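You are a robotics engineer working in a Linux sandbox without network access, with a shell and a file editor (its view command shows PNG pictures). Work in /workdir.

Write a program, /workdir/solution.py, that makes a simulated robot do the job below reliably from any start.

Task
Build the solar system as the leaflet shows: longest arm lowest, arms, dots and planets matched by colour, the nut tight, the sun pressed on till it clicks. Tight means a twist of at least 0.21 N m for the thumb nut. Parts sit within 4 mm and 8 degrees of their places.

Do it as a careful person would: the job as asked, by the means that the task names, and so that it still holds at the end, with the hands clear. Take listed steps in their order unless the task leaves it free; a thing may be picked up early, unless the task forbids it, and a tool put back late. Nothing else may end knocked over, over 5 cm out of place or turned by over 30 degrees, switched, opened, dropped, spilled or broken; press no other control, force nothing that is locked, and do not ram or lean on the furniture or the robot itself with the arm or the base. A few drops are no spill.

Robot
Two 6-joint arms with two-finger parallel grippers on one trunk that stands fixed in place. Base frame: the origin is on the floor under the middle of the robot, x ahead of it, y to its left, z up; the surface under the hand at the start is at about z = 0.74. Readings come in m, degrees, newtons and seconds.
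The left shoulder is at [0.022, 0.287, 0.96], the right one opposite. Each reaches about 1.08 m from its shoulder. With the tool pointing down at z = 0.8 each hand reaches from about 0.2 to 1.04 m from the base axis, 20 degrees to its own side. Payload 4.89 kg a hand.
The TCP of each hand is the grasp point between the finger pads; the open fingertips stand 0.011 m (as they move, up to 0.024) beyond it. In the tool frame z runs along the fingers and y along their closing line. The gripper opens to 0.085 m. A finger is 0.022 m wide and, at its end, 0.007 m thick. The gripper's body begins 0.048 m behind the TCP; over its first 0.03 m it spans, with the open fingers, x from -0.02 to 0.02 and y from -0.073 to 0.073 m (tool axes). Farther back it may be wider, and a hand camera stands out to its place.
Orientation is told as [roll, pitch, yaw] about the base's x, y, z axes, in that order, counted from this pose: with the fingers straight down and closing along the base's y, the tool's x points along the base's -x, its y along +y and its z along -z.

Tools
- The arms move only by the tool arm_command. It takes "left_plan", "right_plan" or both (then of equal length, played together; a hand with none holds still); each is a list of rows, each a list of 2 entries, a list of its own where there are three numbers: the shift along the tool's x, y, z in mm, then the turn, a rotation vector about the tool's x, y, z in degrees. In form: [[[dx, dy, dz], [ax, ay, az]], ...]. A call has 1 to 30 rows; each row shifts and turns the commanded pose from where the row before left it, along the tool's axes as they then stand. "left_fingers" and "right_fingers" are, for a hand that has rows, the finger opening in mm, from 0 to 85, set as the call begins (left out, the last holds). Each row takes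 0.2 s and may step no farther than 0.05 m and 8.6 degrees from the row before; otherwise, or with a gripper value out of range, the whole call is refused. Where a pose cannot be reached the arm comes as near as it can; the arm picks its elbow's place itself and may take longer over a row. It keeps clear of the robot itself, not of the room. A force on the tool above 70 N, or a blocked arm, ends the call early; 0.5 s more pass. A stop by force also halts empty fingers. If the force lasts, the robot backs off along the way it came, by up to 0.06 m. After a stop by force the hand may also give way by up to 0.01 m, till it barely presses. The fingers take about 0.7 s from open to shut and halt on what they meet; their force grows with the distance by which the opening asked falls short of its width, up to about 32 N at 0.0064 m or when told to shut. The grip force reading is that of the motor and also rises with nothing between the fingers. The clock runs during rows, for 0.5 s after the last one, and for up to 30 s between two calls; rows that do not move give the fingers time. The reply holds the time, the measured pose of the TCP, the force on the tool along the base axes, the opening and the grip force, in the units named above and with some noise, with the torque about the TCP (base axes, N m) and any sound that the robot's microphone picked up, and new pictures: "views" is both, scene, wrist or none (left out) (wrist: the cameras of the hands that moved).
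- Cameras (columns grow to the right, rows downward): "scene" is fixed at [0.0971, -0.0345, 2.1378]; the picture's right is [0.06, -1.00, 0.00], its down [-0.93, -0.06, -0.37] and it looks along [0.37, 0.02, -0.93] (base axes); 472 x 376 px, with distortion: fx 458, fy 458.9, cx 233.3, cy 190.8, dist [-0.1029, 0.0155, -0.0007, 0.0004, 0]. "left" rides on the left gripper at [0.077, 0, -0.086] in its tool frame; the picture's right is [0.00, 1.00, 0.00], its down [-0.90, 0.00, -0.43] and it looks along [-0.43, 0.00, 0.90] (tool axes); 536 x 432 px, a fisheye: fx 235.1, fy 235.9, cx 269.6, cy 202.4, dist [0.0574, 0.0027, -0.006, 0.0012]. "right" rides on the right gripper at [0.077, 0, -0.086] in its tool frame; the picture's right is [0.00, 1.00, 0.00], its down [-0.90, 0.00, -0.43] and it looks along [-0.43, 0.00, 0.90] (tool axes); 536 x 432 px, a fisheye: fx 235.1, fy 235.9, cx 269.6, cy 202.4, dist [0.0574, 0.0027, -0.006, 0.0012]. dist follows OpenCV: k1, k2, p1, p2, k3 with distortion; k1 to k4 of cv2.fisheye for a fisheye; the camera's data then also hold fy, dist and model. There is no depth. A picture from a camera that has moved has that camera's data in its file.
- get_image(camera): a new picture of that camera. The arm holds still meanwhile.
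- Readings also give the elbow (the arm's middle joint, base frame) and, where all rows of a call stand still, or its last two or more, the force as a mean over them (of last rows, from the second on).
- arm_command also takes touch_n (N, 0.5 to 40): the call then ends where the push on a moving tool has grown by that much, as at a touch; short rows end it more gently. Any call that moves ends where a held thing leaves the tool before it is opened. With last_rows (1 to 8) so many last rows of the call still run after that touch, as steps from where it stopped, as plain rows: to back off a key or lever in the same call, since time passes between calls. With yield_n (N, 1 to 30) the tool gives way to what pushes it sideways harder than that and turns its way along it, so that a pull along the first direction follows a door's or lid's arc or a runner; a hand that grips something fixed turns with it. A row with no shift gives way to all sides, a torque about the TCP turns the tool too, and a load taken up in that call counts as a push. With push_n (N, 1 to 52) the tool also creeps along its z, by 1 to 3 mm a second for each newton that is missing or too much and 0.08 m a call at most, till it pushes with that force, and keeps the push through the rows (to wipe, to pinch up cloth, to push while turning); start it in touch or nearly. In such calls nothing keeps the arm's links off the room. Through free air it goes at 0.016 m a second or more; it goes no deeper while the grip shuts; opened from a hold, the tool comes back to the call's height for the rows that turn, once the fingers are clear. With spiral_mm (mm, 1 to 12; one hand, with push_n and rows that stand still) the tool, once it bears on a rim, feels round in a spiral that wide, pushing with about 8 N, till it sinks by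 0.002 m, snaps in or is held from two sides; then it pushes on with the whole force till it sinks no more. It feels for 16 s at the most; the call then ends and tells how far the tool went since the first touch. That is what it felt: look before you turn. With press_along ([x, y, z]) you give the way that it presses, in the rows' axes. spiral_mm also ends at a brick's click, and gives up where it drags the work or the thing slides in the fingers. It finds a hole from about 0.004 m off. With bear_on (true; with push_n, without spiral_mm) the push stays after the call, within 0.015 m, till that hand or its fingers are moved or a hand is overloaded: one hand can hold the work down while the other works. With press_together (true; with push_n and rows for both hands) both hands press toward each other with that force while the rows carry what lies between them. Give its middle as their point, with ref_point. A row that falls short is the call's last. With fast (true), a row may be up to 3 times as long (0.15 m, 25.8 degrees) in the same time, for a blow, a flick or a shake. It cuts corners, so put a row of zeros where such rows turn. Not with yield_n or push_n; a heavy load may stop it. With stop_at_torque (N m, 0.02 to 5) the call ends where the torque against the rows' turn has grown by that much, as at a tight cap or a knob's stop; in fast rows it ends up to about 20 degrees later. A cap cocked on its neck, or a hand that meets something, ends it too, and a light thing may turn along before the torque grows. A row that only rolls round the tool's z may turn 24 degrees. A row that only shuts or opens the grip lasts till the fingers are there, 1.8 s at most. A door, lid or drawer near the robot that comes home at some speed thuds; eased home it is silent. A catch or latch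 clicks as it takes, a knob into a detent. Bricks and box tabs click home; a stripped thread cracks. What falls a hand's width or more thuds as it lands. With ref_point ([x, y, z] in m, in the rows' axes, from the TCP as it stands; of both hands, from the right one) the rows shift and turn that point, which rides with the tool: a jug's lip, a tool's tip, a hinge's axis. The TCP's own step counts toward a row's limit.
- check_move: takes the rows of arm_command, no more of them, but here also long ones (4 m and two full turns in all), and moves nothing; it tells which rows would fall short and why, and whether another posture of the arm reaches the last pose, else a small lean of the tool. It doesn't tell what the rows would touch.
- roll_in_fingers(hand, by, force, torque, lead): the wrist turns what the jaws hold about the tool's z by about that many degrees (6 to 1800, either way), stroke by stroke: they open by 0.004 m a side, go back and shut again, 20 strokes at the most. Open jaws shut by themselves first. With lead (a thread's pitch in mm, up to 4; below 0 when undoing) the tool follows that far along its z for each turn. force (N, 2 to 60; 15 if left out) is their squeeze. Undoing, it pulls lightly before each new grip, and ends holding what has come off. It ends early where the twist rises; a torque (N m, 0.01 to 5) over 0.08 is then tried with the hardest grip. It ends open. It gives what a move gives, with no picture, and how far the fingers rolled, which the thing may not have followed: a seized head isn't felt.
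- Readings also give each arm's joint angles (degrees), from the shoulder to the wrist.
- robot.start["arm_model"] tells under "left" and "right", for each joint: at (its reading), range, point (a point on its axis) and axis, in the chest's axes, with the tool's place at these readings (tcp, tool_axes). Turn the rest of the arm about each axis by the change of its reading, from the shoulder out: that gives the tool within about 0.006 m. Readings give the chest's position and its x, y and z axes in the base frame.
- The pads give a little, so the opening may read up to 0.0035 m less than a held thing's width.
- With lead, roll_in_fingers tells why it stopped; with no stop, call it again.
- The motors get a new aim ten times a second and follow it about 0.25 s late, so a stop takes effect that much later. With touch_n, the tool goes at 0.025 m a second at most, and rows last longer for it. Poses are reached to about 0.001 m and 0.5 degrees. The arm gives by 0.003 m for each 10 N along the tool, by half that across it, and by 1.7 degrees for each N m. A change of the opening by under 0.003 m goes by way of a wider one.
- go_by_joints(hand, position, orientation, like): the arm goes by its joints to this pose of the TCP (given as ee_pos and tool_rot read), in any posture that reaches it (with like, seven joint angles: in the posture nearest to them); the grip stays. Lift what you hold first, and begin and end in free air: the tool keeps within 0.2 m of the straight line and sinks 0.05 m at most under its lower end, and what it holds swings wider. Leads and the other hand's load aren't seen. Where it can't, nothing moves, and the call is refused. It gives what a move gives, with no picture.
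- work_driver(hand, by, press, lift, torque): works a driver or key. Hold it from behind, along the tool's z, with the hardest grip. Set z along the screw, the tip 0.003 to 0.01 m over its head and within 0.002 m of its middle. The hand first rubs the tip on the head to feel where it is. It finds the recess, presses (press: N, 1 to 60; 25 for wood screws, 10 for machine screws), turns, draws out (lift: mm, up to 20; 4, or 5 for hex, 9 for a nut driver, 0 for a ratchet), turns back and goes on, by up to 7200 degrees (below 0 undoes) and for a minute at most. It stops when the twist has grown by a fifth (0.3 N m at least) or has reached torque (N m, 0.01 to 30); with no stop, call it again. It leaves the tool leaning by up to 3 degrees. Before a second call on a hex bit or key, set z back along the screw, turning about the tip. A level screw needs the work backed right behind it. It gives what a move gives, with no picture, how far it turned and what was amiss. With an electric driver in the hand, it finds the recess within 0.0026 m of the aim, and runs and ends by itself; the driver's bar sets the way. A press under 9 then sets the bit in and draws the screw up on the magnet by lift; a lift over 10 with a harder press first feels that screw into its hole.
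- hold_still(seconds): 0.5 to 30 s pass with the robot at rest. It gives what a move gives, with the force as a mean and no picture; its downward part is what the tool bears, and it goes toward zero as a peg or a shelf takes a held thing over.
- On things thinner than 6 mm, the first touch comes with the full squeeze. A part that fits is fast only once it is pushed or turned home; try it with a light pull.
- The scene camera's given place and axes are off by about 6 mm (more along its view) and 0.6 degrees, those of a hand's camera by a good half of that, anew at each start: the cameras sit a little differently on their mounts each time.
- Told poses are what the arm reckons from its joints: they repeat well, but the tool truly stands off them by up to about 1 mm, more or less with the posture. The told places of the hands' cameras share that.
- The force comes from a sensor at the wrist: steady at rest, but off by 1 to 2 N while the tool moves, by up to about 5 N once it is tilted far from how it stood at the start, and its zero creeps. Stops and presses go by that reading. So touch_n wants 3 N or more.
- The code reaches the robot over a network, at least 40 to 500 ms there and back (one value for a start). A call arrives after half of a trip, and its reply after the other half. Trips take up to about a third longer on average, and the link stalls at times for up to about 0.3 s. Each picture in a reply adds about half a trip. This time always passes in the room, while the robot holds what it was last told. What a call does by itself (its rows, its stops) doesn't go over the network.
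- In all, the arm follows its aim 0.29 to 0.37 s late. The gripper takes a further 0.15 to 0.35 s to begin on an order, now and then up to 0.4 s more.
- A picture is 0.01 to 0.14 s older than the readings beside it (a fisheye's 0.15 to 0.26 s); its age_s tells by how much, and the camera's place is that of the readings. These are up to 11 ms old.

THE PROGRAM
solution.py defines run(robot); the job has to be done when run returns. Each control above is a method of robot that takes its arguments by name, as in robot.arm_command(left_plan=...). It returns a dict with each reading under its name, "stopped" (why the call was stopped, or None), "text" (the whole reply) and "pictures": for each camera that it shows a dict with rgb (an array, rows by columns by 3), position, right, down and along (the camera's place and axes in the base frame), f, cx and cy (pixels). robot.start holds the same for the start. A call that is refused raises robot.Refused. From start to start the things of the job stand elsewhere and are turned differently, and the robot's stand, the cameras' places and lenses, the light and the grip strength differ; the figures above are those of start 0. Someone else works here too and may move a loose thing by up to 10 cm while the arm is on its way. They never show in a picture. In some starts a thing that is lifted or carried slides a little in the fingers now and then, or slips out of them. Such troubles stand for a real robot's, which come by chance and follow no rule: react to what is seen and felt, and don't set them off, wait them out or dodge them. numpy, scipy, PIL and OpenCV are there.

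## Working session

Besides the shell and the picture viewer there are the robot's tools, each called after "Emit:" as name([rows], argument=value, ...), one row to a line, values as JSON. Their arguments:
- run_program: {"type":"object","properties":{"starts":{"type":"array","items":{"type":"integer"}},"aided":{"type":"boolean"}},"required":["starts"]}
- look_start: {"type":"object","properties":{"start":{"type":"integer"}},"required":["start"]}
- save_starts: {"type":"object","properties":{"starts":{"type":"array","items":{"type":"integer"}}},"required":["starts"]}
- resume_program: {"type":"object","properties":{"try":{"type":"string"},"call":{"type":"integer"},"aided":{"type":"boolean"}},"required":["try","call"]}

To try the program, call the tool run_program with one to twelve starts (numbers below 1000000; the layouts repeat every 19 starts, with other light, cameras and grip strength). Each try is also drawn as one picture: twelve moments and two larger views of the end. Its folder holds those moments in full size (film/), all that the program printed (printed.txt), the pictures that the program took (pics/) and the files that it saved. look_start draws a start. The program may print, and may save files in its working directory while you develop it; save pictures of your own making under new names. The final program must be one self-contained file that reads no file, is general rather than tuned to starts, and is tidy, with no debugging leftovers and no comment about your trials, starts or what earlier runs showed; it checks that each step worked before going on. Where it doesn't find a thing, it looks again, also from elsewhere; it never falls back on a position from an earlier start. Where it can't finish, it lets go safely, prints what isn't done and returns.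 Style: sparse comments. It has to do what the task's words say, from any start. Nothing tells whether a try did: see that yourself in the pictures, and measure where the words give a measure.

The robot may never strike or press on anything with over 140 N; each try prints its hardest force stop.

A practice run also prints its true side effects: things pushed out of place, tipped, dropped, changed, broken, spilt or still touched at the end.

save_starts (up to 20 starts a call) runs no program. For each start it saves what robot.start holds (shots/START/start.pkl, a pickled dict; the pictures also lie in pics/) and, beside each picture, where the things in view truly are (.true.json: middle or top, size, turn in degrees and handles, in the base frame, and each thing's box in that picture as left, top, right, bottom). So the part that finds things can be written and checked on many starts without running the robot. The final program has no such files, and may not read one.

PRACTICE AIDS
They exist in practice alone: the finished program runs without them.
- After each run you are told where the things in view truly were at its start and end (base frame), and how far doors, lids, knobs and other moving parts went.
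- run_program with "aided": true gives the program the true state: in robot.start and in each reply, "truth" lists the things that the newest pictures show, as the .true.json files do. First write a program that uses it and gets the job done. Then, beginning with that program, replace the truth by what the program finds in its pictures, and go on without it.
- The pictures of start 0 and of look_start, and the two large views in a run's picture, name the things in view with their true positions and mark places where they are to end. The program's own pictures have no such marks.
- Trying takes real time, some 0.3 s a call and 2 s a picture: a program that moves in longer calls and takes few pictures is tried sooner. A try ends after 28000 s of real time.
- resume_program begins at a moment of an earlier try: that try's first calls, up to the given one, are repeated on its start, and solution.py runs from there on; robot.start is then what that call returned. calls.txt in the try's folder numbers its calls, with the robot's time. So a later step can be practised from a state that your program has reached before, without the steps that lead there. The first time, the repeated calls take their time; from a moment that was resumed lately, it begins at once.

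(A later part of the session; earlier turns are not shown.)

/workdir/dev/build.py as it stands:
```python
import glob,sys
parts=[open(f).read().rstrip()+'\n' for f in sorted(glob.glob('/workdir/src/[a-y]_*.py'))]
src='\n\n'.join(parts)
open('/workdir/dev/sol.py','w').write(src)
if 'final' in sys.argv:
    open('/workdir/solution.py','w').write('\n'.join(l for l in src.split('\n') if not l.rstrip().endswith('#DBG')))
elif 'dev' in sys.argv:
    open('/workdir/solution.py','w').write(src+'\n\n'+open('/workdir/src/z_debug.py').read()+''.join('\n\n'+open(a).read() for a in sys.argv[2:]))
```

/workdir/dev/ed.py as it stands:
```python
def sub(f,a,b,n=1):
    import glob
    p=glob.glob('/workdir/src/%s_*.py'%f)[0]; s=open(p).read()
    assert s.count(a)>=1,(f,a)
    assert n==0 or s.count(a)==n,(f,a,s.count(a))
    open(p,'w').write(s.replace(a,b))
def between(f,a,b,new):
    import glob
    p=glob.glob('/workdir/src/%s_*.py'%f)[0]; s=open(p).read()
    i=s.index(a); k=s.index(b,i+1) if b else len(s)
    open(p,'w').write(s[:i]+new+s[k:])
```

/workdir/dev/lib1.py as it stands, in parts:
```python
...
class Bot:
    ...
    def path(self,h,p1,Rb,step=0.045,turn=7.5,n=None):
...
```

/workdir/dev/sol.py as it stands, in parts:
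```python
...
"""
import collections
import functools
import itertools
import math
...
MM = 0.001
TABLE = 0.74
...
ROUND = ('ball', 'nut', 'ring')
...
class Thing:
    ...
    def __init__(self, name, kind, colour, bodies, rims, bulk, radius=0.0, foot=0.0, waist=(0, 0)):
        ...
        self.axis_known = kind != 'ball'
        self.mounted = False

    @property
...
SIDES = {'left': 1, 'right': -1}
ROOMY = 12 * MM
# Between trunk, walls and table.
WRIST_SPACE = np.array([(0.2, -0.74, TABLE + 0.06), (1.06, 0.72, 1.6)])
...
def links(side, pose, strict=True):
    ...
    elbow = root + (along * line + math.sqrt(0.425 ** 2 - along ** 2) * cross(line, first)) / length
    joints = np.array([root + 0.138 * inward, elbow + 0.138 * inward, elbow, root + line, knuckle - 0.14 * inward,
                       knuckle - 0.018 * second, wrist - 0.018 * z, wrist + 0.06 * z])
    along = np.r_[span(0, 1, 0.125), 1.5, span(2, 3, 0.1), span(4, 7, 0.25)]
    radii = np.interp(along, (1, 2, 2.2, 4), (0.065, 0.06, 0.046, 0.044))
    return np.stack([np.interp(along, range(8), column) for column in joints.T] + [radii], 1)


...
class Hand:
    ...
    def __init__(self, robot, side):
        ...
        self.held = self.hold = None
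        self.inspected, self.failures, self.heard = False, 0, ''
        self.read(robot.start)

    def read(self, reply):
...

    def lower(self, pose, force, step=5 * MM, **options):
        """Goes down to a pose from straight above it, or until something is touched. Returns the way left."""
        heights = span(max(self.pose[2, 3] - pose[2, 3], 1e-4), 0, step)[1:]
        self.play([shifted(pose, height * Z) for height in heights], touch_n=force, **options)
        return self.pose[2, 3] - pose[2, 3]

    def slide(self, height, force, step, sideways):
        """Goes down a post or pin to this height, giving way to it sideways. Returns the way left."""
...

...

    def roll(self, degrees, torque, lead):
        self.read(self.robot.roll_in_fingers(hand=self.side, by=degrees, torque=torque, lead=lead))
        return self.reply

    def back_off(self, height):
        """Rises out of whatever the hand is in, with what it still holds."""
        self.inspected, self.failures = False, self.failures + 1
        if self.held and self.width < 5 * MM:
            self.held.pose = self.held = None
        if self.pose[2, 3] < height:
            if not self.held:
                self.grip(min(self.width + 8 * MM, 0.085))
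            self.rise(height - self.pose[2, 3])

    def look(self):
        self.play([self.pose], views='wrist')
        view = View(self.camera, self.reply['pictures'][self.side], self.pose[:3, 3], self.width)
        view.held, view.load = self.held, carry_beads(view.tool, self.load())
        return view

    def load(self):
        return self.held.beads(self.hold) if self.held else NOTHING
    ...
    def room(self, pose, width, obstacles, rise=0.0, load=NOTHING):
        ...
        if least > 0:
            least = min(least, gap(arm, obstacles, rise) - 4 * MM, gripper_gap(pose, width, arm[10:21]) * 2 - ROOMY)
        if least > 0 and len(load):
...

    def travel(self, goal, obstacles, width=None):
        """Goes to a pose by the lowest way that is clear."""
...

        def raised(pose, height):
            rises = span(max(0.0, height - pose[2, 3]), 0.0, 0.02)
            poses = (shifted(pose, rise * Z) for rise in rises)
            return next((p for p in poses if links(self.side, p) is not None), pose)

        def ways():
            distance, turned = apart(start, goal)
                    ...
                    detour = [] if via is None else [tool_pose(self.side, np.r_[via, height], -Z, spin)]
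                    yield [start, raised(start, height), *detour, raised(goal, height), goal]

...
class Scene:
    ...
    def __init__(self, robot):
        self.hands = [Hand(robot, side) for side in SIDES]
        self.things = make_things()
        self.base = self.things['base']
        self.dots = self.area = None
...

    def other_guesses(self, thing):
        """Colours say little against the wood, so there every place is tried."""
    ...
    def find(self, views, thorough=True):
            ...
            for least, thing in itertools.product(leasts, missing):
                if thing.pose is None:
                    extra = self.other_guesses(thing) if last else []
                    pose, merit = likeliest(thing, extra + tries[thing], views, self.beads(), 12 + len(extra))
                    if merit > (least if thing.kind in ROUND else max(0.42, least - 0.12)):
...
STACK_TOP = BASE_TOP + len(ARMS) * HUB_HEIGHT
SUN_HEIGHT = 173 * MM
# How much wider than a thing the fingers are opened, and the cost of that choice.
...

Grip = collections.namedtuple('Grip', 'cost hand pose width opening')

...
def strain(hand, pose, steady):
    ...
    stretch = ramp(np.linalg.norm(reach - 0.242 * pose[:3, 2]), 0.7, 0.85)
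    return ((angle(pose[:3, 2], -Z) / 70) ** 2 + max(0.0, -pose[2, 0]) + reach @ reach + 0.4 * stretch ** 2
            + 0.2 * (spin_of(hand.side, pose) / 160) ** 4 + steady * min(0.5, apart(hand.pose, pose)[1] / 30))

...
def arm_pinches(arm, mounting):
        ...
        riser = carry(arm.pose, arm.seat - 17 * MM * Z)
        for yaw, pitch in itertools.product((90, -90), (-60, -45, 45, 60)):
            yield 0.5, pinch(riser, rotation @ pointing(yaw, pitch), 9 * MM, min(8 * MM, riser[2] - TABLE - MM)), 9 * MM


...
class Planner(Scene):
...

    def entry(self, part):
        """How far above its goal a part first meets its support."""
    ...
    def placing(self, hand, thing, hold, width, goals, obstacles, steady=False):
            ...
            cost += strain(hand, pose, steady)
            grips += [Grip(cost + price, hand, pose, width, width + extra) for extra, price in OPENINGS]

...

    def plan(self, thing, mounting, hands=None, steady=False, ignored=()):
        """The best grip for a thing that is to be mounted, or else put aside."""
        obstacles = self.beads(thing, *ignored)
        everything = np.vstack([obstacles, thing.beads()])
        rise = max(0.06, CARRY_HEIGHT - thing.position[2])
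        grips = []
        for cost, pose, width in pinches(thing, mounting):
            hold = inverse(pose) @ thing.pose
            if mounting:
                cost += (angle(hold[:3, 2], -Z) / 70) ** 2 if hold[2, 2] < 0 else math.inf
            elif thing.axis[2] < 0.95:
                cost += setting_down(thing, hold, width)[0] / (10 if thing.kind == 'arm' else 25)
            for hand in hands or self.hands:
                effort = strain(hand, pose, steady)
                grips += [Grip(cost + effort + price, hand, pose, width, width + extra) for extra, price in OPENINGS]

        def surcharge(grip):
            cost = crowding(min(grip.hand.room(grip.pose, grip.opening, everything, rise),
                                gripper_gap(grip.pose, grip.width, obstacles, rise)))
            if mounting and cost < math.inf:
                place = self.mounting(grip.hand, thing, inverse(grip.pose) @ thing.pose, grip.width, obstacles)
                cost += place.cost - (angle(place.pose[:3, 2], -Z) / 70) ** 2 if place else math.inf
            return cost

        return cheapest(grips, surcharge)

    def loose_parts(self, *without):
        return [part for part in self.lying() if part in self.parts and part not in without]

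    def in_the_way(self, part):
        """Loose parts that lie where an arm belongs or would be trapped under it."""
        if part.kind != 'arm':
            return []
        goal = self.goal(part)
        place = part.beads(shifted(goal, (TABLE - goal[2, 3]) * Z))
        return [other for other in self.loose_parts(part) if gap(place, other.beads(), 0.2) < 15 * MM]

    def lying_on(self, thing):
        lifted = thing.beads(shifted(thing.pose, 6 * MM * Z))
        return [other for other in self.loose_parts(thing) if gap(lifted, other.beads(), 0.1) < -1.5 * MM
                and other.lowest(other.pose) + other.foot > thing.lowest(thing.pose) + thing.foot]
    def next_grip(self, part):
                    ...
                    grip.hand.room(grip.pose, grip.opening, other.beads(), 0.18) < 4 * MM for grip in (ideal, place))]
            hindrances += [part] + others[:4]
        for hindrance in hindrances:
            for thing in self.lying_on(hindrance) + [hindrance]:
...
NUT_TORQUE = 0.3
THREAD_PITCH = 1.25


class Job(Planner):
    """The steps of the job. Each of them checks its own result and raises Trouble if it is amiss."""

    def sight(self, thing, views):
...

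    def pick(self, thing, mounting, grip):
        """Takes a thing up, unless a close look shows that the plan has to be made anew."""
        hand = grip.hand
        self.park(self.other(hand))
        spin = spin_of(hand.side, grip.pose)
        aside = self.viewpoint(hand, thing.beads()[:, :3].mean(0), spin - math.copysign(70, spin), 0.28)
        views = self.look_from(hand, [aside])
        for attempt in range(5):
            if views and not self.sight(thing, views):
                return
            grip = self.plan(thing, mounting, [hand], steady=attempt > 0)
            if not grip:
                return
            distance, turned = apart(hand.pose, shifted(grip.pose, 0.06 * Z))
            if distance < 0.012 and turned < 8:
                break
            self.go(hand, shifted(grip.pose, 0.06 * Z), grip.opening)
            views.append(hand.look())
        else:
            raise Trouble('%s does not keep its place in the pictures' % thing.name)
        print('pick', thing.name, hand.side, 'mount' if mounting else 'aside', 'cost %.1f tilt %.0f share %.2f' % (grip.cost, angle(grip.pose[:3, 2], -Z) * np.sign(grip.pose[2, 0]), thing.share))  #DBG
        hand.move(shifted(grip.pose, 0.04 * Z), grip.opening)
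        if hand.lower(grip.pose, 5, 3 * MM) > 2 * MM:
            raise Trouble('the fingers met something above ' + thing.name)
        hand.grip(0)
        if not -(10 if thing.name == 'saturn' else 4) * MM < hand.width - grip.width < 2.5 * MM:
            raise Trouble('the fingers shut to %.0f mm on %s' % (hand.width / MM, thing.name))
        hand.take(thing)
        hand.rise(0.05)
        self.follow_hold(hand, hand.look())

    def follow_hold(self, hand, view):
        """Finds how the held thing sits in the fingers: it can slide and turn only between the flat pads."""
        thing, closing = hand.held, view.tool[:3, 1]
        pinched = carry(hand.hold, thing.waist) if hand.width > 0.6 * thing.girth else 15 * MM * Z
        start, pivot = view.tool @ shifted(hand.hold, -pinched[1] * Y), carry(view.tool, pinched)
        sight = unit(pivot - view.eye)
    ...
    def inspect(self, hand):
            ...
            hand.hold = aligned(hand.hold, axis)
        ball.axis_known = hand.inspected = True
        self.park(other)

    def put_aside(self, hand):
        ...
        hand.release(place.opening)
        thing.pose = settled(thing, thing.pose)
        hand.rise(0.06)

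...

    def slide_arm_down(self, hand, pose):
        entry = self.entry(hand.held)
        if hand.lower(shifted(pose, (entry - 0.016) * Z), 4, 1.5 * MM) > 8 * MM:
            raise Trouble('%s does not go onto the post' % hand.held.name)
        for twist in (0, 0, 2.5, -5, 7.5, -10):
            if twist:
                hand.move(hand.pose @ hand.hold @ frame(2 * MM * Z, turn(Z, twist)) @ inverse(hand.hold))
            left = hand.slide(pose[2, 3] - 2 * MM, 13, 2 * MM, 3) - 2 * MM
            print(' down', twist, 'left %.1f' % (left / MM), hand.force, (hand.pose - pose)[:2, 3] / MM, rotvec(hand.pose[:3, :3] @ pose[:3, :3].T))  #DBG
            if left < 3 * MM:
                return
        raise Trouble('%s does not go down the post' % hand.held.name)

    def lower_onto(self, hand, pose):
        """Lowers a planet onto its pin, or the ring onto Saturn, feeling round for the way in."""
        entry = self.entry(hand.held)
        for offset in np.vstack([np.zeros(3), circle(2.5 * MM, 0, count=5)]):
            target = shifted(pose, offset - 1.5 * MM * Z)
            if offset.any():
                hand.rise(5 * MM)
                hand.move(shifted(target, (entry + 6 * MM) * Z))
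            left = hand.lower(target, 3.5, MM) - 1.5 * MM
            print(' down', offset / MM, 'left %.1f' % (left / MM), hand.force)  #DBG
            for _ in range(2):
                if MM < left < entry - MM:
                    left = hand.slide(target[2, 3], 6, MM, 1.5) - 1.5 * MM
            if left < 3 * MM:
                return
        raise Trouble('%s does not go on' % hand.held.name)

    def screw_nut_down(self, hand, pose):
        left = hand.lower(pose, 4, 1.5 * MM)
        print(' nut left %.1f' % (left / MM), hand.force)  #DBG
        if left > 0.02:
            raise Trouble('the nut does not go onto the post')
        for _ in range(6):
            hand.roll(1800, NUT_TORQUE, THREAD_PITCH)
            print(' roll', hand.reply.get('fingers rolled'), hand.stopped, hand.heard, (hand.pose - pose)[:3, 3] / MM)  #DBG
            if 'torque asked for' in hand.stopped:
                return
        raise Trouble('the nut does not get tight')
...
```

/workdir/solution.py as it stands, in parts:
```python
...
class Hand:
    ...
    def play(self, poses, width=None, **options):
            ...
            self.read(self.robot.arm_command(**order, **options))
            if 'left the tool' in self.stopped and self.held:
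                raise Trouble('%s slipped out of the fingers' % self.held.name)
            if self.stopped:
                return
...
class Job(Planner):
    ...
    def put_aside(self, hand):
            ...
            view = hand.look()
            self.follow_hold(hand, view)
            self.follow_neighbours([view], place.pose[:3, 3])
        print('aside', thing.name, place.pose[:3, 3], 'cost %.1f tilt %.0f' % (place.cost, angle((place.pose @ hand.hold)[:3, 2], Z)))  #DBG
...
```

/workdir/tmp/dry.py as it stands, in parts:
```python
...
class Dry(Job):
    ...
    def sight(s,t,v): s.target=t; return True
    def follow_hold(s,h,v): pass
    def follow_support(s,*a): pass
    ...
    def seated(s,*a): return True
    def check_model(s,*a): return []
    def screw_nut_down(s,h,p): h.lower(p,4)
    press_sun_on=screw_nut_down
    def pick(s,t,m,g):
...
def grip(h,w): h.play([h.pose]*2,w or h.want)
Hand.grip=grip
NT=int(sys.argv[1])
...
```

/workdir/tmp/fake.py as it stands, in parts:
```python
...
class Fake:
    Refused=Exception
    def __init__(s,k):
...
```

```bash
cd /workdir && cp -r src src_011 && cat > tmp/e1.py <<'E'
import sys; sys.path.insert(0,'dev')
from ed import *
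# ---- robot
sub('d','''    joints = np.array([root + 0.138 * inward, elbow + 0.138 * inward, elbow, root + line, knuckle - 0.14 * inward,
                       knuckle - 0.018 * second, wrist - 0.018 * z, wrist + 0.06 * z])
    along = np.r_[span(0, 1, 0.125), 1.5, span(2, 3, 0.1), span(4, 7, 0.25)]
    radii = np.interp(along, (1, 2, 2.2, 4), (0.065, 0.06, 0.046, 0.044))
''','''    joints = np.array([root + 0.138 * inward, elbow + 0.138 * inward, elbow, elbow + 1.11 * (root + line - elbow),
                       knuckle - 0.145 * inward, knuckle - 0.02 * second, wrist - 0.02 * z, wrist + 0.06 * z])
    along = np.r_[span(0, 1, 0.125), 1.5, span(2, 3, 0.1), span(4, 7, 0.25)]
    radii = np.interp(along, (1, 2, 2.2, 2.8, 2.9, 3, 6, 7), (65, 60, 46, 46, 62, 48, 48, 44)) * MM
''')
sub('d',"gripper_gap(pose, width, arm[10:21]) * 2 - ROOMY)","gripper_gap(pose, width, arm[10:19]) * 2 - ROOMY)")
sub('d',"gap(arm, obstacles, rise) - 4 * MM,","gap(arm, obstacles, rise, 2 * ROOMY) / 2,\n                       ")
sub('d','''        self.inspected, self.failures, self.heard = False, 0, ''
''','''        self.inspected, self.failures, self.heard = False, 0, ''
        self.way_out, self.bad_poses = Z, []
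''')
between('d','    def lower(self','    def slide(','''    def lower(self, pose, force, step=5 * MM, **options):
        """Goes in to a pose against the way out, or until something is touched. Returns the way left."""
        lengths = span(max((self.pose - pose)[:3, 3] @ self.way_out, 1e-4), 0, step)[1:]
        self.play([shifted(pose, length * self.way_out) for length in lengths], touch_n=force, **options)
        return (self.pose - pose)[:3, 3] @ self.way_out

''')
between('d','    def roll(self','    def look(','''    def roll(self, degrees, torque, lead):
        self.read(self.robot.roll_in_fingers(hand=self.side, by=degrees, torque=torque, lead=lead))

    def withdraw(self):
        way, self.way_out = self.way_out, Z
        self.move(shifted(self.pose, APPROACH * way))

    def back_off(self, height):
        """After a failed step: rises out of whatever the hand is in, with what it still holds."""
        self.inspected, self.failures = False, self.failures + 1
        if self.held and self.width < 5 * MM:
            self.held.pose = self.held = None
        else:
            self.bad_poses.append(self.pose)
        if self.pose[2, 3] < height:
            if not self.held:
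                self.grip(min(self.width + 5 * MM, 0.085))
            self.withdraw()
            self.move(self.raised(self.pose, height))

''')
sub('d','''        def raised(pose, height):
            rises = span(max(0.0, height - pose[2, 3]), 0.0, 0.02)
            poses = (shifted(pose, rise * Z) for rise in rises)
            return next((p for p in poses if links(self.side, p) is not None), pose)

''','')
sub('d','yield [start, raised(start, height), *detour, raised(goal, height), goal]','yield [start, self.raised(start, height), *detour, self.raised(goal, height), goal]')
sub('d','''    def travel(self''','''    def raised(self, pose, height):
        """The pose lifted to a height, or as near to it as the arm reaches."""
        poses = (shifted(pose, rise * Z) for rise in span(max(0.0, height - pose[2, 3]), 0.0, 0.02))
        return next((p for p in poses if links(self.side, p) is not None), pose)

    def travel(self''')
sub('d','ROOMY = 12 * MM\n','ROOMY, APPROACH = 12 * MM, 55 * MM\n')

# ---- planning
sub('f','SUN_HEIGHT = 173 * MM','SUN_HEIGHT = 170.3 * MM')
sub('f',"Grip = collections.namedtuple('Grip', 'cost hand pose width opening')","Grip = collections.namedtuple('Grip', 'cost hand pose width opening way_out')")
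sub('f','''    return ((angle(pose[:3, 2], -Z) / 70) ** 2 + max(0.0, -pose[2, 0]) + reach @ reach + 0.4 * stretch ** 2
''','''    failed = sum(distance < 0.03 and turned < 22 for distance, turned in (apart(pose, bad) for bad in hand.bad_poses))
    return ((angle(pose[:3, 2], -Z) / 70) ** 2 + max(0.0, -pose[2, 0]) + reach @ reach + 0.4 * stretch ** 2 + failed
''')
sub('f','''        for yaw, pitch in itertools.product((90, -90), (-60, -45, 45, 60)):
            yield 0.5, pinch(riser, rotation @ pointing(yaw, pitch), 9 * MM, min(8 * MM, riser[2] - TABLE - MM)), 9 * MM
''','''        for yaw, pitch in itertools.product(range(0, 360, 15), (-75, -60, -45, 45, 60, 75, 90)):
            axes = rotation @ pointing(bearing(rotation[2]) * (arm.axis[2] < 0.99) + yaw, pitch)
            if axes[2, 2] < -0.3:
                cost = 1.0 - 0.5 * abs(axes[:, 1] @ rotation[:, 0])
                yield cost, pinch(riser, axes, 9 * MM, min(8 * MM, riser[2] - TABLE - MM)), 9 * MM
''')
sub('f',"grips += [Grip(cost + price, hand, pose, width, width + extra) for extra, price in OPENINGS]","grips += [Grip(cost + price, hand, pose, width, width + extra, Z) for extra, price in OPENINGS]")
between('f','    def plan(self','    def loose_parts','''    def plan(self, thing, mounting, hands=None, steady=False, ignored=()):
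        """The best grip for a thing that is to be mounted, or else put aside."""
        obstacles, model = self.beads(thing, *ignored), self.beads(thing, *self.lying())
        everything = np.vstack([obstacles, thing.beads()])
        rise = max(0.06, CARRY_HEIGHT - thing.position[2])
        touching = min(MM, gap(thing.beads(), model)) - 2 * MM
        grips = []
        for cost, pose, width in pinches(thing, mounting):
            hold = inverse(pose) @ thing.pose
            if mounting:
                cost += (angle(hold[:3, 2], -Z) / 70) ** 2 if hold[2, 2] < 0 else math.inf
            elif thing.axis[2] < 0.95:
                cost += setting_down(thing, hold, width)[0] / (10 if thing.kind == 'arm' else 25)
            ways = [(Z, 0.0)] + [(-pose[:3, 2], 1.0)] * bool(pose[2, 2] > -0.98 and not self.on_post(thing))
            for hand in hands or self.hands:
                effort = strain(hand, pose, steady)
                grips += [Grip(cost + effort + price + toll, hand, pose, width, width + extra, way)
                          for extra, price in OPENINGS for way, toll in ways]

        def surcharge(grip):
            room, length = ROOMY, 0.0 if grip.way_out is Z else APPROACH
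            for step in span(0, length, 0.011):
                shift, lift = step * grip.way_out, rise * (step == length)
                pose = shifted(grip.pose, shift)
                room = min(room, grip.hand.room(pose, grip.opening, everything, lift))
                if crowding(room) == math.inf or gap(thing.beads(shifted(thing.pose, shift)), model, lift) < touching:
                    return math.inf
                room = min(room, gripper_gap(pose, grip.width, obstacles, lift))
            cost = crowding(room)
            if mounting and cost < math.inf:
                place = self.mounting(grip.hand, thing, inverse(grip.pose) @ thing.pose, grip.width, obstacles)
                cost += place.cost - (angle(place.pose[:3, 2], -Z) / 70) ** 2 if place else math.inf
            return cost

        return cheapest(grips, surcharge)

    def on_post(self, part):
        return np.linalg.norm((part.position - self.base.position)[:2]) < 8 * MM

    def in_place(self, part, pose):
        distance, turned = apart(pose, self.goal(part))
        if part.kind in ROUND:
            turned = min(angle(pose[:3, 2], Z), angle(pose[:3, 2], -Z)) * bool(part.bodies or part.rims)
        return distance < 3.5 * MM and turned < 8

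''')
sub('f','''            hindrances += [part] + others[:4]
''','''            else:
                self.reserved = beads(part.beads()[::4, :3], 0.08)
            hindrances += [part] + others[:4]
''')
sub('f','''    def entry(self, part):''','''    def other_guesses(self, thing, views):
        """A part that was let go over the model may have caught on its post or pin."""
        found = super().other_guesses(thing, views)
        if thing in self.parts:
            leans = {'arm': (0, 15), 'ring': (0, 20, -20)}.get(thing.kind, (0,))
            found += [(self.goal(thing) @ frame(height * Z, turn(Y, lean)), 0.2)
                      for height in span(0, self.entry(thing), 0.01) for lean in leans]
        return found

    def entry(self, part):''')

# ---- scene
sub('e','def other_guesses(self, thing):','def other_guesses(self, thing, views):')
sub('e','extra = self.other_guesses(thing) if last else []','extra = self.other_guesses(thing, views) if last else []')
sub('e','''            if thing.pose is None:
                thing.pose = pose
''','''            if thing.pose is None or apart(thing.pose, pose)[0] > 0.15:
                thing.pose = pose
''')

# ---- job
between('g','    def pick(self','    def follow_hold','''    def pick(self, thing, mounting, grip):
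        """Takes a thing up, unless a close look shows that the plan has to be made anew."""
        hand = grip.hand
        self.park(self.other(hand))
        spin = spin_of(hand.side, grip.pose)
        aside = self.viewpoint(hand, thing.beads()[:, :3].mean(0), spin - math.copysign(70, spin), 0.28)
        views = self.look_from(hand, [aside])
        for attempt in range(5):
            if views and not self.sight(thing, views):
                return
            grip = self.plan(thing, mounting, [hand], steady=attempt > 0)
            if not grip:
                return
            outside = shifted(grip.pose, APPROACH * grip.way_out)
            distance, turned = apart(hand.pose, outside)
            if distance < 0.012 and turned < 8:
                break
            self.go(hand, outside, grip.opening)
            views.append(hand.look())
        else:
            raise Trouble('%s does not keep its place in the pictures' % thing.name)
        print('pick', thing.name, hand.side, 'mount' if mounting else 'aside', 'cost %.1f tilt %.0f share %.2f' % (grip.cost, angle(grip.pose[:3, 2], -Z) * np.sign(grip.pose[2, 0]), thing.share), 'SLANT' * (grip.way_out is not Z))  #DBG
        hand.way_out = grip.way_out
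        hand.move(shifted(grip.pose, 0.045 * grip.way_out), grip.opening)
        if hand.lower(grip.pose, 5, 3 * MM) > 2 * MM:
            raise Trouble('the fingers met something above ' + thing.name)
        hand.grip(0)
        if not -(10 if thing.name == 'saturn' else 4) * MM < hand.width - grip.width < 2.5 * MM:
            raise Trouble('the fingers shut to %.0f mm on %s' % (hand.width / MM, thing.name))
        hand.take(thing)
        hand.withdraw()
        if self.on_post(thing):
            hand.move(hand.raised(hand.pose, CARRY_HEIGHT))
        self.follow_hold(hand, hand.look())

''')
between('g','    def slide_arm_down','    def check_model','''    def slide_arm_down(self, hand, pose):
        entry = self.entry(hand.held)
        if hand.lower(shifted(pose, (entry - 0.016) * Z), 4, 1.5 * MM) > 8 * MM:
            return False
        for twist in (0, 0, 2.5, -5, 7.5, -10):
            if twist:
                hand.move(hand.pose @ hand.hold @ frame(2 * MM * Z, turn(Z, twist)) @ inverse(hand.hold))
            left = hand.slide(pose[2, 3] - OVERSHOOT, 12, 2 * MM, 3) - OVERSHOOT
            print(' down', twist, 'left %.1f' % (left / MM), hand.force, (hand.pose - pose)[:2, 3] / MM, rotvec(hand.pose[:3, :3] @ pose[:3, :3].T))  #DBG
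            if left < SEAT_PLAY:
                return left > -SEAT_PLAY
        return False

    def lower_onto(self, hand, pose):
        """Lowers a planet onto its pin, or the ring onto Saturn, feeling round for the way in."""
        entry = self.entry(hand.held)
        for offset in [np.zeros(3), *circle(2.5 * MM, 0, count=5)][:6 if hand.failures else 1]:
            target = shifted(pose, offset - OVERSHOOT * Z)
            if offset.any():
                hand.rise(5 * MM)
                hand.move(shifted(pose, offset + (entry + 5 * MM) * Z))
            left = hand.lower(target, 3.5, MM) - OVERSHOOT
            print(' down', offset / MM, 'left %.1f' % (left / MM), hand.force)  #DBG
            for _ in range(2):
                if MM < left < entry - MM:
                    left = hand.slide(target[2, 3], 6, MM, 1.5) - OVERSHOOT
            if left < SEAT_PLAY:
                return left > -SEAT_PLAY
        return False

    def lower_nut(self, hand, pose):
        """Lowers the nut over the plain end of the post until it meets the thread."""
        if hand.lower(pose, 4, 1.5 * MM) > THREAD_START:
            print(' nut left', (hand.pose - pose)[:3, 3] / MM, hand.force)  #DBG
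            hand.play([hand.pose] * 8, push_n=8, spiral_mm=3)
        print(' nut left', (hand.pose - pose)[:3, 3] / MM, hand.force, hand.stopped)  #DBG
        return 2 * MM < (hand.pose - pose)[2, 3] < THREAD_START

    def press_sun_on(self, hand, pose):
        hand.heard = ''
        left = hand.lower(shifted(pose, 3 * MM * Z), 3.5, MM)
        print(' sun left %.1f' % (left / MM), hand.force, hand.heard)  #DBG
        for options in ({'push_n': 10}, {'push_n': 16, 'spiral_mm': 3}):
            if 'snap' not in hand.heard and (hand.inspected or left < 8 * MM):
                hand.play([hand.pose] * 8, **options)
                print(' push', (hand.pose - pose)[:3, 3] / MM, hand.force, hand.heard, hand.stopped)  #DBG
        return 'snap' in hand.heard

    def tighten(self, nut):
        """Screws down the nut that sits on the post, with the tool along the post."""
        hold = inverse(pinch(nut.waist, pointing(0), nut.girth, 6 * MM))
        places = [self.mounting(hand, nut, hold, nut.girth, self.beads(nut), True) for hand in self.hands]
        place = cheapest(filter(None, places), lambda grip: 0.0)
        if not place:
            raise Trouble('no way to take hold of the nut')
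        hand = place.hand
        self.park(self.other(hand))
        self.go(hand, shifted(place.pose, 0.07 * Z), place.opening)
        if self.follow_base([hand.look()]) > 2 * MM:
            return
        if hand.lower(shifted(place.pose, 6 * MM * Z), 5, 3 * MM) > 2 * MM:
            raise Trouble('the fingers met something above the nut')
        for _ in range(8):
            hand.roll(1800, NUT_TORQUE, THREAD_PITCH)
            print(' roll', hand.reply.get('fingers rolled'), hand.stopped, hand.heard, (hand.pose - place.pose)[:3, 3] / MM)  #DBG
            if hand.stopped:
                break
            if hand.pose[2, 3] < place.pose[2, 3] - MM:
                hand.rise(4 * MM)
        if 'torque asked for' not in hand.stopped:
            raise Trouble('the nut does not get tight')
        self.finish_with(hand, nut)

    def seated(self, part, views, least=0.4):
        """Whether the pictures show a part at its place in the model; its pose is brought up to date."""
        goal = self.goal(part)
        freedom = loose(0.3, 0.5, 0.3, 2) if part.kind == 'arm' else loose(1, 1, 3 * bool(part.bodies or part.rims))
        pose, share = fit(part, goal, views, freedom, self.beads(part), rough=True)
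        print(' seated', part.name, '%.2f' % share, (pose - goal)[:3, 3] / MM, rotvec(goal[:3, :3].T @ pose[:3, :3]))  #DBG
        if share < least or not self.in_place(part, pose):
            return False
        part.pose = pose
        return True

''')
between('g','    def check_model',None,'''    def check_model(self, parts):
        """Looks at the model from all sides. Parts that are not seen at their places count as lost."""
        centre = self.base.position + 0.1 * Z
        hand = min(self.hands, key=lambda hand: np.linalg.norm(shoulder(hand.side) - centre))
        self.park(self.other(hand))
        views = self.look_from(hand, [self.viewpoint(hand, centre, spin, 0.3) for spin in (-135, -45, 45, 135)])
        self.follow_base(views)
        lost = [part for part in parts if not self.seated(part, views)]
        for part in lost:
            part.pose, part.mounted = None, False
        if lost:
            raise Trouble('%s is not seen at its place' % lost[0].name)

    def finish_with(self, hand, part):
        part.pose, part.mounted = self.goal(part), True
        hand.rise(self.entry(part) + 0.05)
        if part.kind == 'nut' or not self.seated(part, [hand.look()]):
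            self.check_model([part])

    def mount(self, hand):
        part = hand.held
        place = self.line_up(hand)
        if not place:
            return self.put_aside(hand)
        print('mount', part.name, 'cost %.1f tilt %.0f' % (place.cost, angle(place.pose[:3, 2], -Z) * np.sign(place.pose[2, 0])))  #DBG
        special = {'nut': self.lower_nut, 'sun': self.press_sun_on}
        if not special.get(part.name, self.slide_arm_down if part.kind == 'arm' else self.lower_onto)(hand, place.pose):
            raise Trouble('%s does not find its seat' % part.name)
        hand.release(place.opening)
        if part.kind == 'nut':
            hand.rise(0.06)
        else:
            self.finish_with(hand, part)

    def advance(self, part):
        """One step towards having a part mounted."""
        hand = next((hand for hand in self.hands if hand.held), None)
        if hand is None:
            if part.pose is None:
                raise Trouble('%s is not in sight' % part.name)
            if part.kind == 'nut' and self.on_post(part) and (part.pose - self.goal(part))[2, 3] < THREAD_START:
                self.tighten(part)
            elif part.name != 'sun' and self.in_place(part, part.pose):
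                part.mounted = True
            else:
                self.pick(*self.next_grip(part))
        elif hand.held is not part or hand.failures > 1 or self.in_the_way(part):
            self.put_aside(hand)
        elif part.kind == 'ball' and not hand.inspected and (hand.failures or part.tumbled or part.axis[2] < 0.98):
            self.inspect(hand)
        else:
            self.mount(hand)

    def recover(self):
        """Lifts the hands clear and, unless a second try with the part in the hand is due, looks at everything."""
        for hand in self.hands:
            hand.back_off(CARRY_HEIGHT + 0.04)
        if not any(hand.held and hand.failures < 2 for hand in self.hands):
            self.look_again()

    def build(self):
        self.first_look()
        steps, troubled = collections.Counter(), False
        while True:
            part = next((part for part in self.parts if not part.mounted), None)
            steps[part] += 4 if troubled else 1
            if steps[part] > MOST_STEPS:
                raise Trouble('too many tries')
            try:
                if troubled:
                    troubled = False
                    self.recover()
                elif part:
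                    self.advance(part)
                else:
                    covered = [self.support(part) for part in self.parts] + [self.things['nut']]
                    return self.check_model([part for part in self.parts if part not in covered])
            except (Trouble, self.refused) as trouble:
                print('TROUBLE', trouble)  #DBG
                troubled = True

    def leave(self, hand):
        """Puts down what the hand still holds and takes it out of the way."""
        for step in (self.put_aside, self.set_down_here):
            with contextlib.suppress(Trouble, self.refused):
                hand.back_off(CARRY_HEIGHT + 0.04)
                if hand.held:
                    step(hand)
        with contextlib.suppress(Trouble, self.refused):
            self.park(hand)

    @staticmethod
    def set_down_here(hand):
        hand.lower(shifted(hand.pose, (TABLE - hand.held.lowest(hand.pose @ hand.hold)) * Z), 4, 3 * MM)
        hand.release(hand.width + 8 * MM)
        hand.move(hand.raised(hand.pose, CARRY_HEIGHT + 0.04))


def run(robot):
    job = Job(robot)
    globals()['JOB'] = job  #DBG
    try:
        job.build()
        print('DONE')  #DBG
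    except (Trouble, robot.Refused) as trouble:
        print('Stopped: %s. Not done: %s.' % (trouble, ', '.join(p.name for p in job.parts if not p.mounted)))
    for hand in sorted(job.hands, key=lambda hand: hand.held is None):
        job.leave(hand)
''')
sub('g','THREAD_PITCH = 1.25\n','''THREAD_PITCH = 1.25
THREAD_START = 12 * MM
# A part is aimed below its seat, and has to be stopped close to it.
OVERSHOOT, SEAT_PLAY = 4.5 * MM, 3 * MM
MOST_STEPS = 40
''')
sub('a','import collections\n','import collections\nimport contextlib\n')
sub('a','''        self.mounted = False
''','''        self.mounted = self.tumbled = False
''')
sub('d','''            self.held.pose = self.held = None
''','''            self.held.tumbled = True
            self.held.pose = self.held = None
''')
sub('g','''        ball.axis_known = hand.inspected = True
''','''        ball.axis_known, ball.tumbled, hand.inspected = True, False, True
''')
sub('g','''        thing.pose = settled(thing, thing.pose)
''','''        thing.pose, thing.tumbled = settled(thing, thing.pose), thing.tumbled or thing.axis[2] < 0.95
''')
sub('e','''        self.things = make_things()
''','''        self.refused = robot.Refused
        self.things = make_things()
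''')
E
python3 tmp/e1.py && python3 dev/build.py && sed -i 's/    def screw_nut_down(s,h,p): h.lower(p,4)/    def lower_nut(s,h,p): h.lower(p,4); return True/; s/    press_sun_on=screw_nut_down/    press_sun_on=slide_arm_down=lower_nut\n    def lower_onto(s,h,p): h.lower(p,4); return h.held.name not in s.true\n    def follow_base(s,v): return 0/; s/^Hand.grip=grip/Hand.grip=grip; Hand.roll=lambda h,*a:setattr(h,"stopped","torque asked for")/' tmp/dry.py && sed -i 's/    Refused=Exception/    class Refused(Exception): pass/' tmp/fake.py && (python3 tmp/dry.py 1 1 2 5 6 7 > tmp/o1 2>&1 & python3 tmp/dry.py 1 8 9 10 11 > tmp/o2 2>&1; wait; cat tmp/o1 tmp/o2 | cut -c1-700)
```

```text
1 sim 845 cpu 24 calls 396 pics 126 TROUBLE neptune does not find its seat; (tilted 146); aside neptune [ 0.69 -0.12  0.77] 1.9 102
2 sim 867 cpu 38 calls 409 pics 128 pick white R aside 0.5 -0 ; aside white [ 0.66 -0.33  0.77] 2.0 0; TROUBLE jupiter does not find its seat; (tilted 165); aside jupiter [ 0.58 -0.25  0.77] 1.6 88
5 sim 851 cpu 35 calls 401 pics 129 TROUBLE saturn does not find its seat; (tilted 73); aside saturn [ 0.61 -0.16  0.77] 1.0 90
6 sim 821 cpu 28 calls 388 pics 124 TROUBLE neptune does not find its seat; (tilted 93); aside neptune [ 0.54 -0.18  0.77] 1.5 48
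7 sim 757 cpu 32 calls 365 pics 118 pick yellow L aside 1.3 35 ; aside yellow [0.76 0.17 0.77] 3.0 0
8 sim 797 cpu 31 calls 385 pics 123 TROUBLE saturn does not find its seat; (tilted 100); aside saturn [ 0.61 -0.26  0.77] 1.6 42
9 sim 934 cpu 27 calls 437 pics 137 pick white R aside 0.3 -0 ; aside white [ 0.72 -0.08  0.77] 1.7 0; pick sun R aside 0.3 -0 ; aside sun [0.44 0.14 0.77] 0.9 0; TROUBLE mercury does not find its seat; (tilted 69); aside mercury [ 0.41 -0.2   0.77] 1.1 90
10 sim 813 cpu 31 calls 389 pics 124 pick uranus L aside 1.2 20 ; aside uranus [0.51 0.03 0.77] 1.3 0; TROUBLE saturn does not find its seat; (tilted 76)
11 sim 886 cpu 25 calls 419 pics 133 pick white R aside 0.3 -0 ; aside white [ 0.39 -0.15  0.77] 1.8 0; TROUBLE earth does not find its seat; (tilted 106); aside earth [0.45 0.26 0.77] 1.1 90
```

```bash
cd /workdir && cat dev/build.py && cat > tmp/e2.py <<'E'
import sys; sys.path.insert(0,'dev')
from ed import *
sub('d','''            if 'left the tool' in self.stopped and self.held:
                raise Trouble('%s slipped out of the fingers' % self.held.name)
''','''            if self.held and ('left the tool' in self.stopped or self.width < 3 * MM):
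                lost, self.held = self.held, None
                lost.pose, lost.tumbled = None, True
                raise Trouble('%s slipped out of the fingers' % lost.name)
''')
sub('d','''        if self.held and self.width < 5 * MM:
            self.held.tumbled = True
            self.held.pose = self.held = None
        else:
            self.bad_poses.append(self.pose)
''','''        if self.width > 3 * MM:
            self.bad_poses.append(self.pose)
''')
sub('g','''            self.follow_hold(hand, view)
            self.follow_neighbours''','''            with contextlib.suppress(Trouble):
                self.follow_hold(hand, view)
            self.follow_neighbours''')
E
python3 tmp/e2.py; cat > tmp/x_drop.py <<'E'
MOST_STEPS = 24
_rng = np.random.default_rng()
_take, _play, _build = Hand.take, Hand.play, Job.build
_seen = set()
DROP_P = {'arm': 0.3, 'ball': 0.4, 'nut': 0.5, 'ring': 0.6}


def _take2(self, thing):
    _take(self, thing)
    self.drop_in = int(_rng.choice([1, 2, 3, 3, 3, 4, 5, 6, 7, 8])) if thing.name not in _seen and _rng.random() < DROP_P[thing.kind] else -1
    _seen.add(thing.name)


def _play2(self, poses, width=None, **options):
    if self.held:
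        self.drop_in -= 1
        if self.drop_in == 0:
            k = int(_rng.integers(len(poses)))
            _play(self, poses[:k], width, **options)
            print('TROUBLE (made) dropping', self.held.name, self.pose[:3, 3])
            held, self.held = self.held, None
            _play(self, (poses[k:] + poses[-1:] * 3)[:4] if 'touch_n' not in options else [self.pose] * 3, self.width + 8 * MM)
            self.held = held
            _play(self, [self.pose] * 2, 0)
            print('TROUBLE (made) still held', self.width)
            return _play(self, [self.pose], None, **options) if 'views' in options else None
    _play(self, poses, width, **options)


def _build2(self):
    for _ in range(4):
        try:
            return _build(self)
        except Trouble as trouble:
            self.first_look = lambda: None
            part = next((p for p in self.parts if not p.mounted), None)
            print('TROUBLE SKIP', part and part.name, trouble)
            if part is None:
                raise
            gone = [part] + [p for p in self.parts if self.support(p) is part]
            gone += [p for p in self.parts if self.support(p) in gone or (part.kind in ('arm', 'nut') and p.name in ('nut', 'sun'))]
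            self.parts = [p for p in self.parts if p not in gone]
            for hand in self.hands:
                self.leave(hand)


Hand.take, Hand.play, Job.build = _take2, _play2, _build2
E
python3 dev/build.py dev tmp/x_drop.py && python3 -c "
import ast;ast.parse(open('/workdir/solution.py').read())" && grep -n "^def run\|^MOST_STEPS\|^def _wrap" solution.py
```

```text
import glob,sys
parts=[open(f).read().rstrip()+'\n' for f in sorted(glob.glob('/workdir/src/[a-y]_*.py'))]
src='\n\n'.join(parts)
open('/workdir/dev/sol.py','w').write(src)
if 'final' in sys.argv:
    open('/workdir/solution.py','w').write('\n'.join(l for l in src.split('\n') if not l.rstrip().endswith('#DBG')))
elif 'dev' in sys.argv:
    open('/workdir/solution.py','w').write(src+'\n\n'+open('/workdir/src/z_debug.py').read()+''.join('\n\n'+open(a).read() for a in sys.argv[2:]))
1521:MOST_STEPS = 40
1858:def run(robot):
1912:def _wrap(inner):
1929:MOST_STEPS = 24
```

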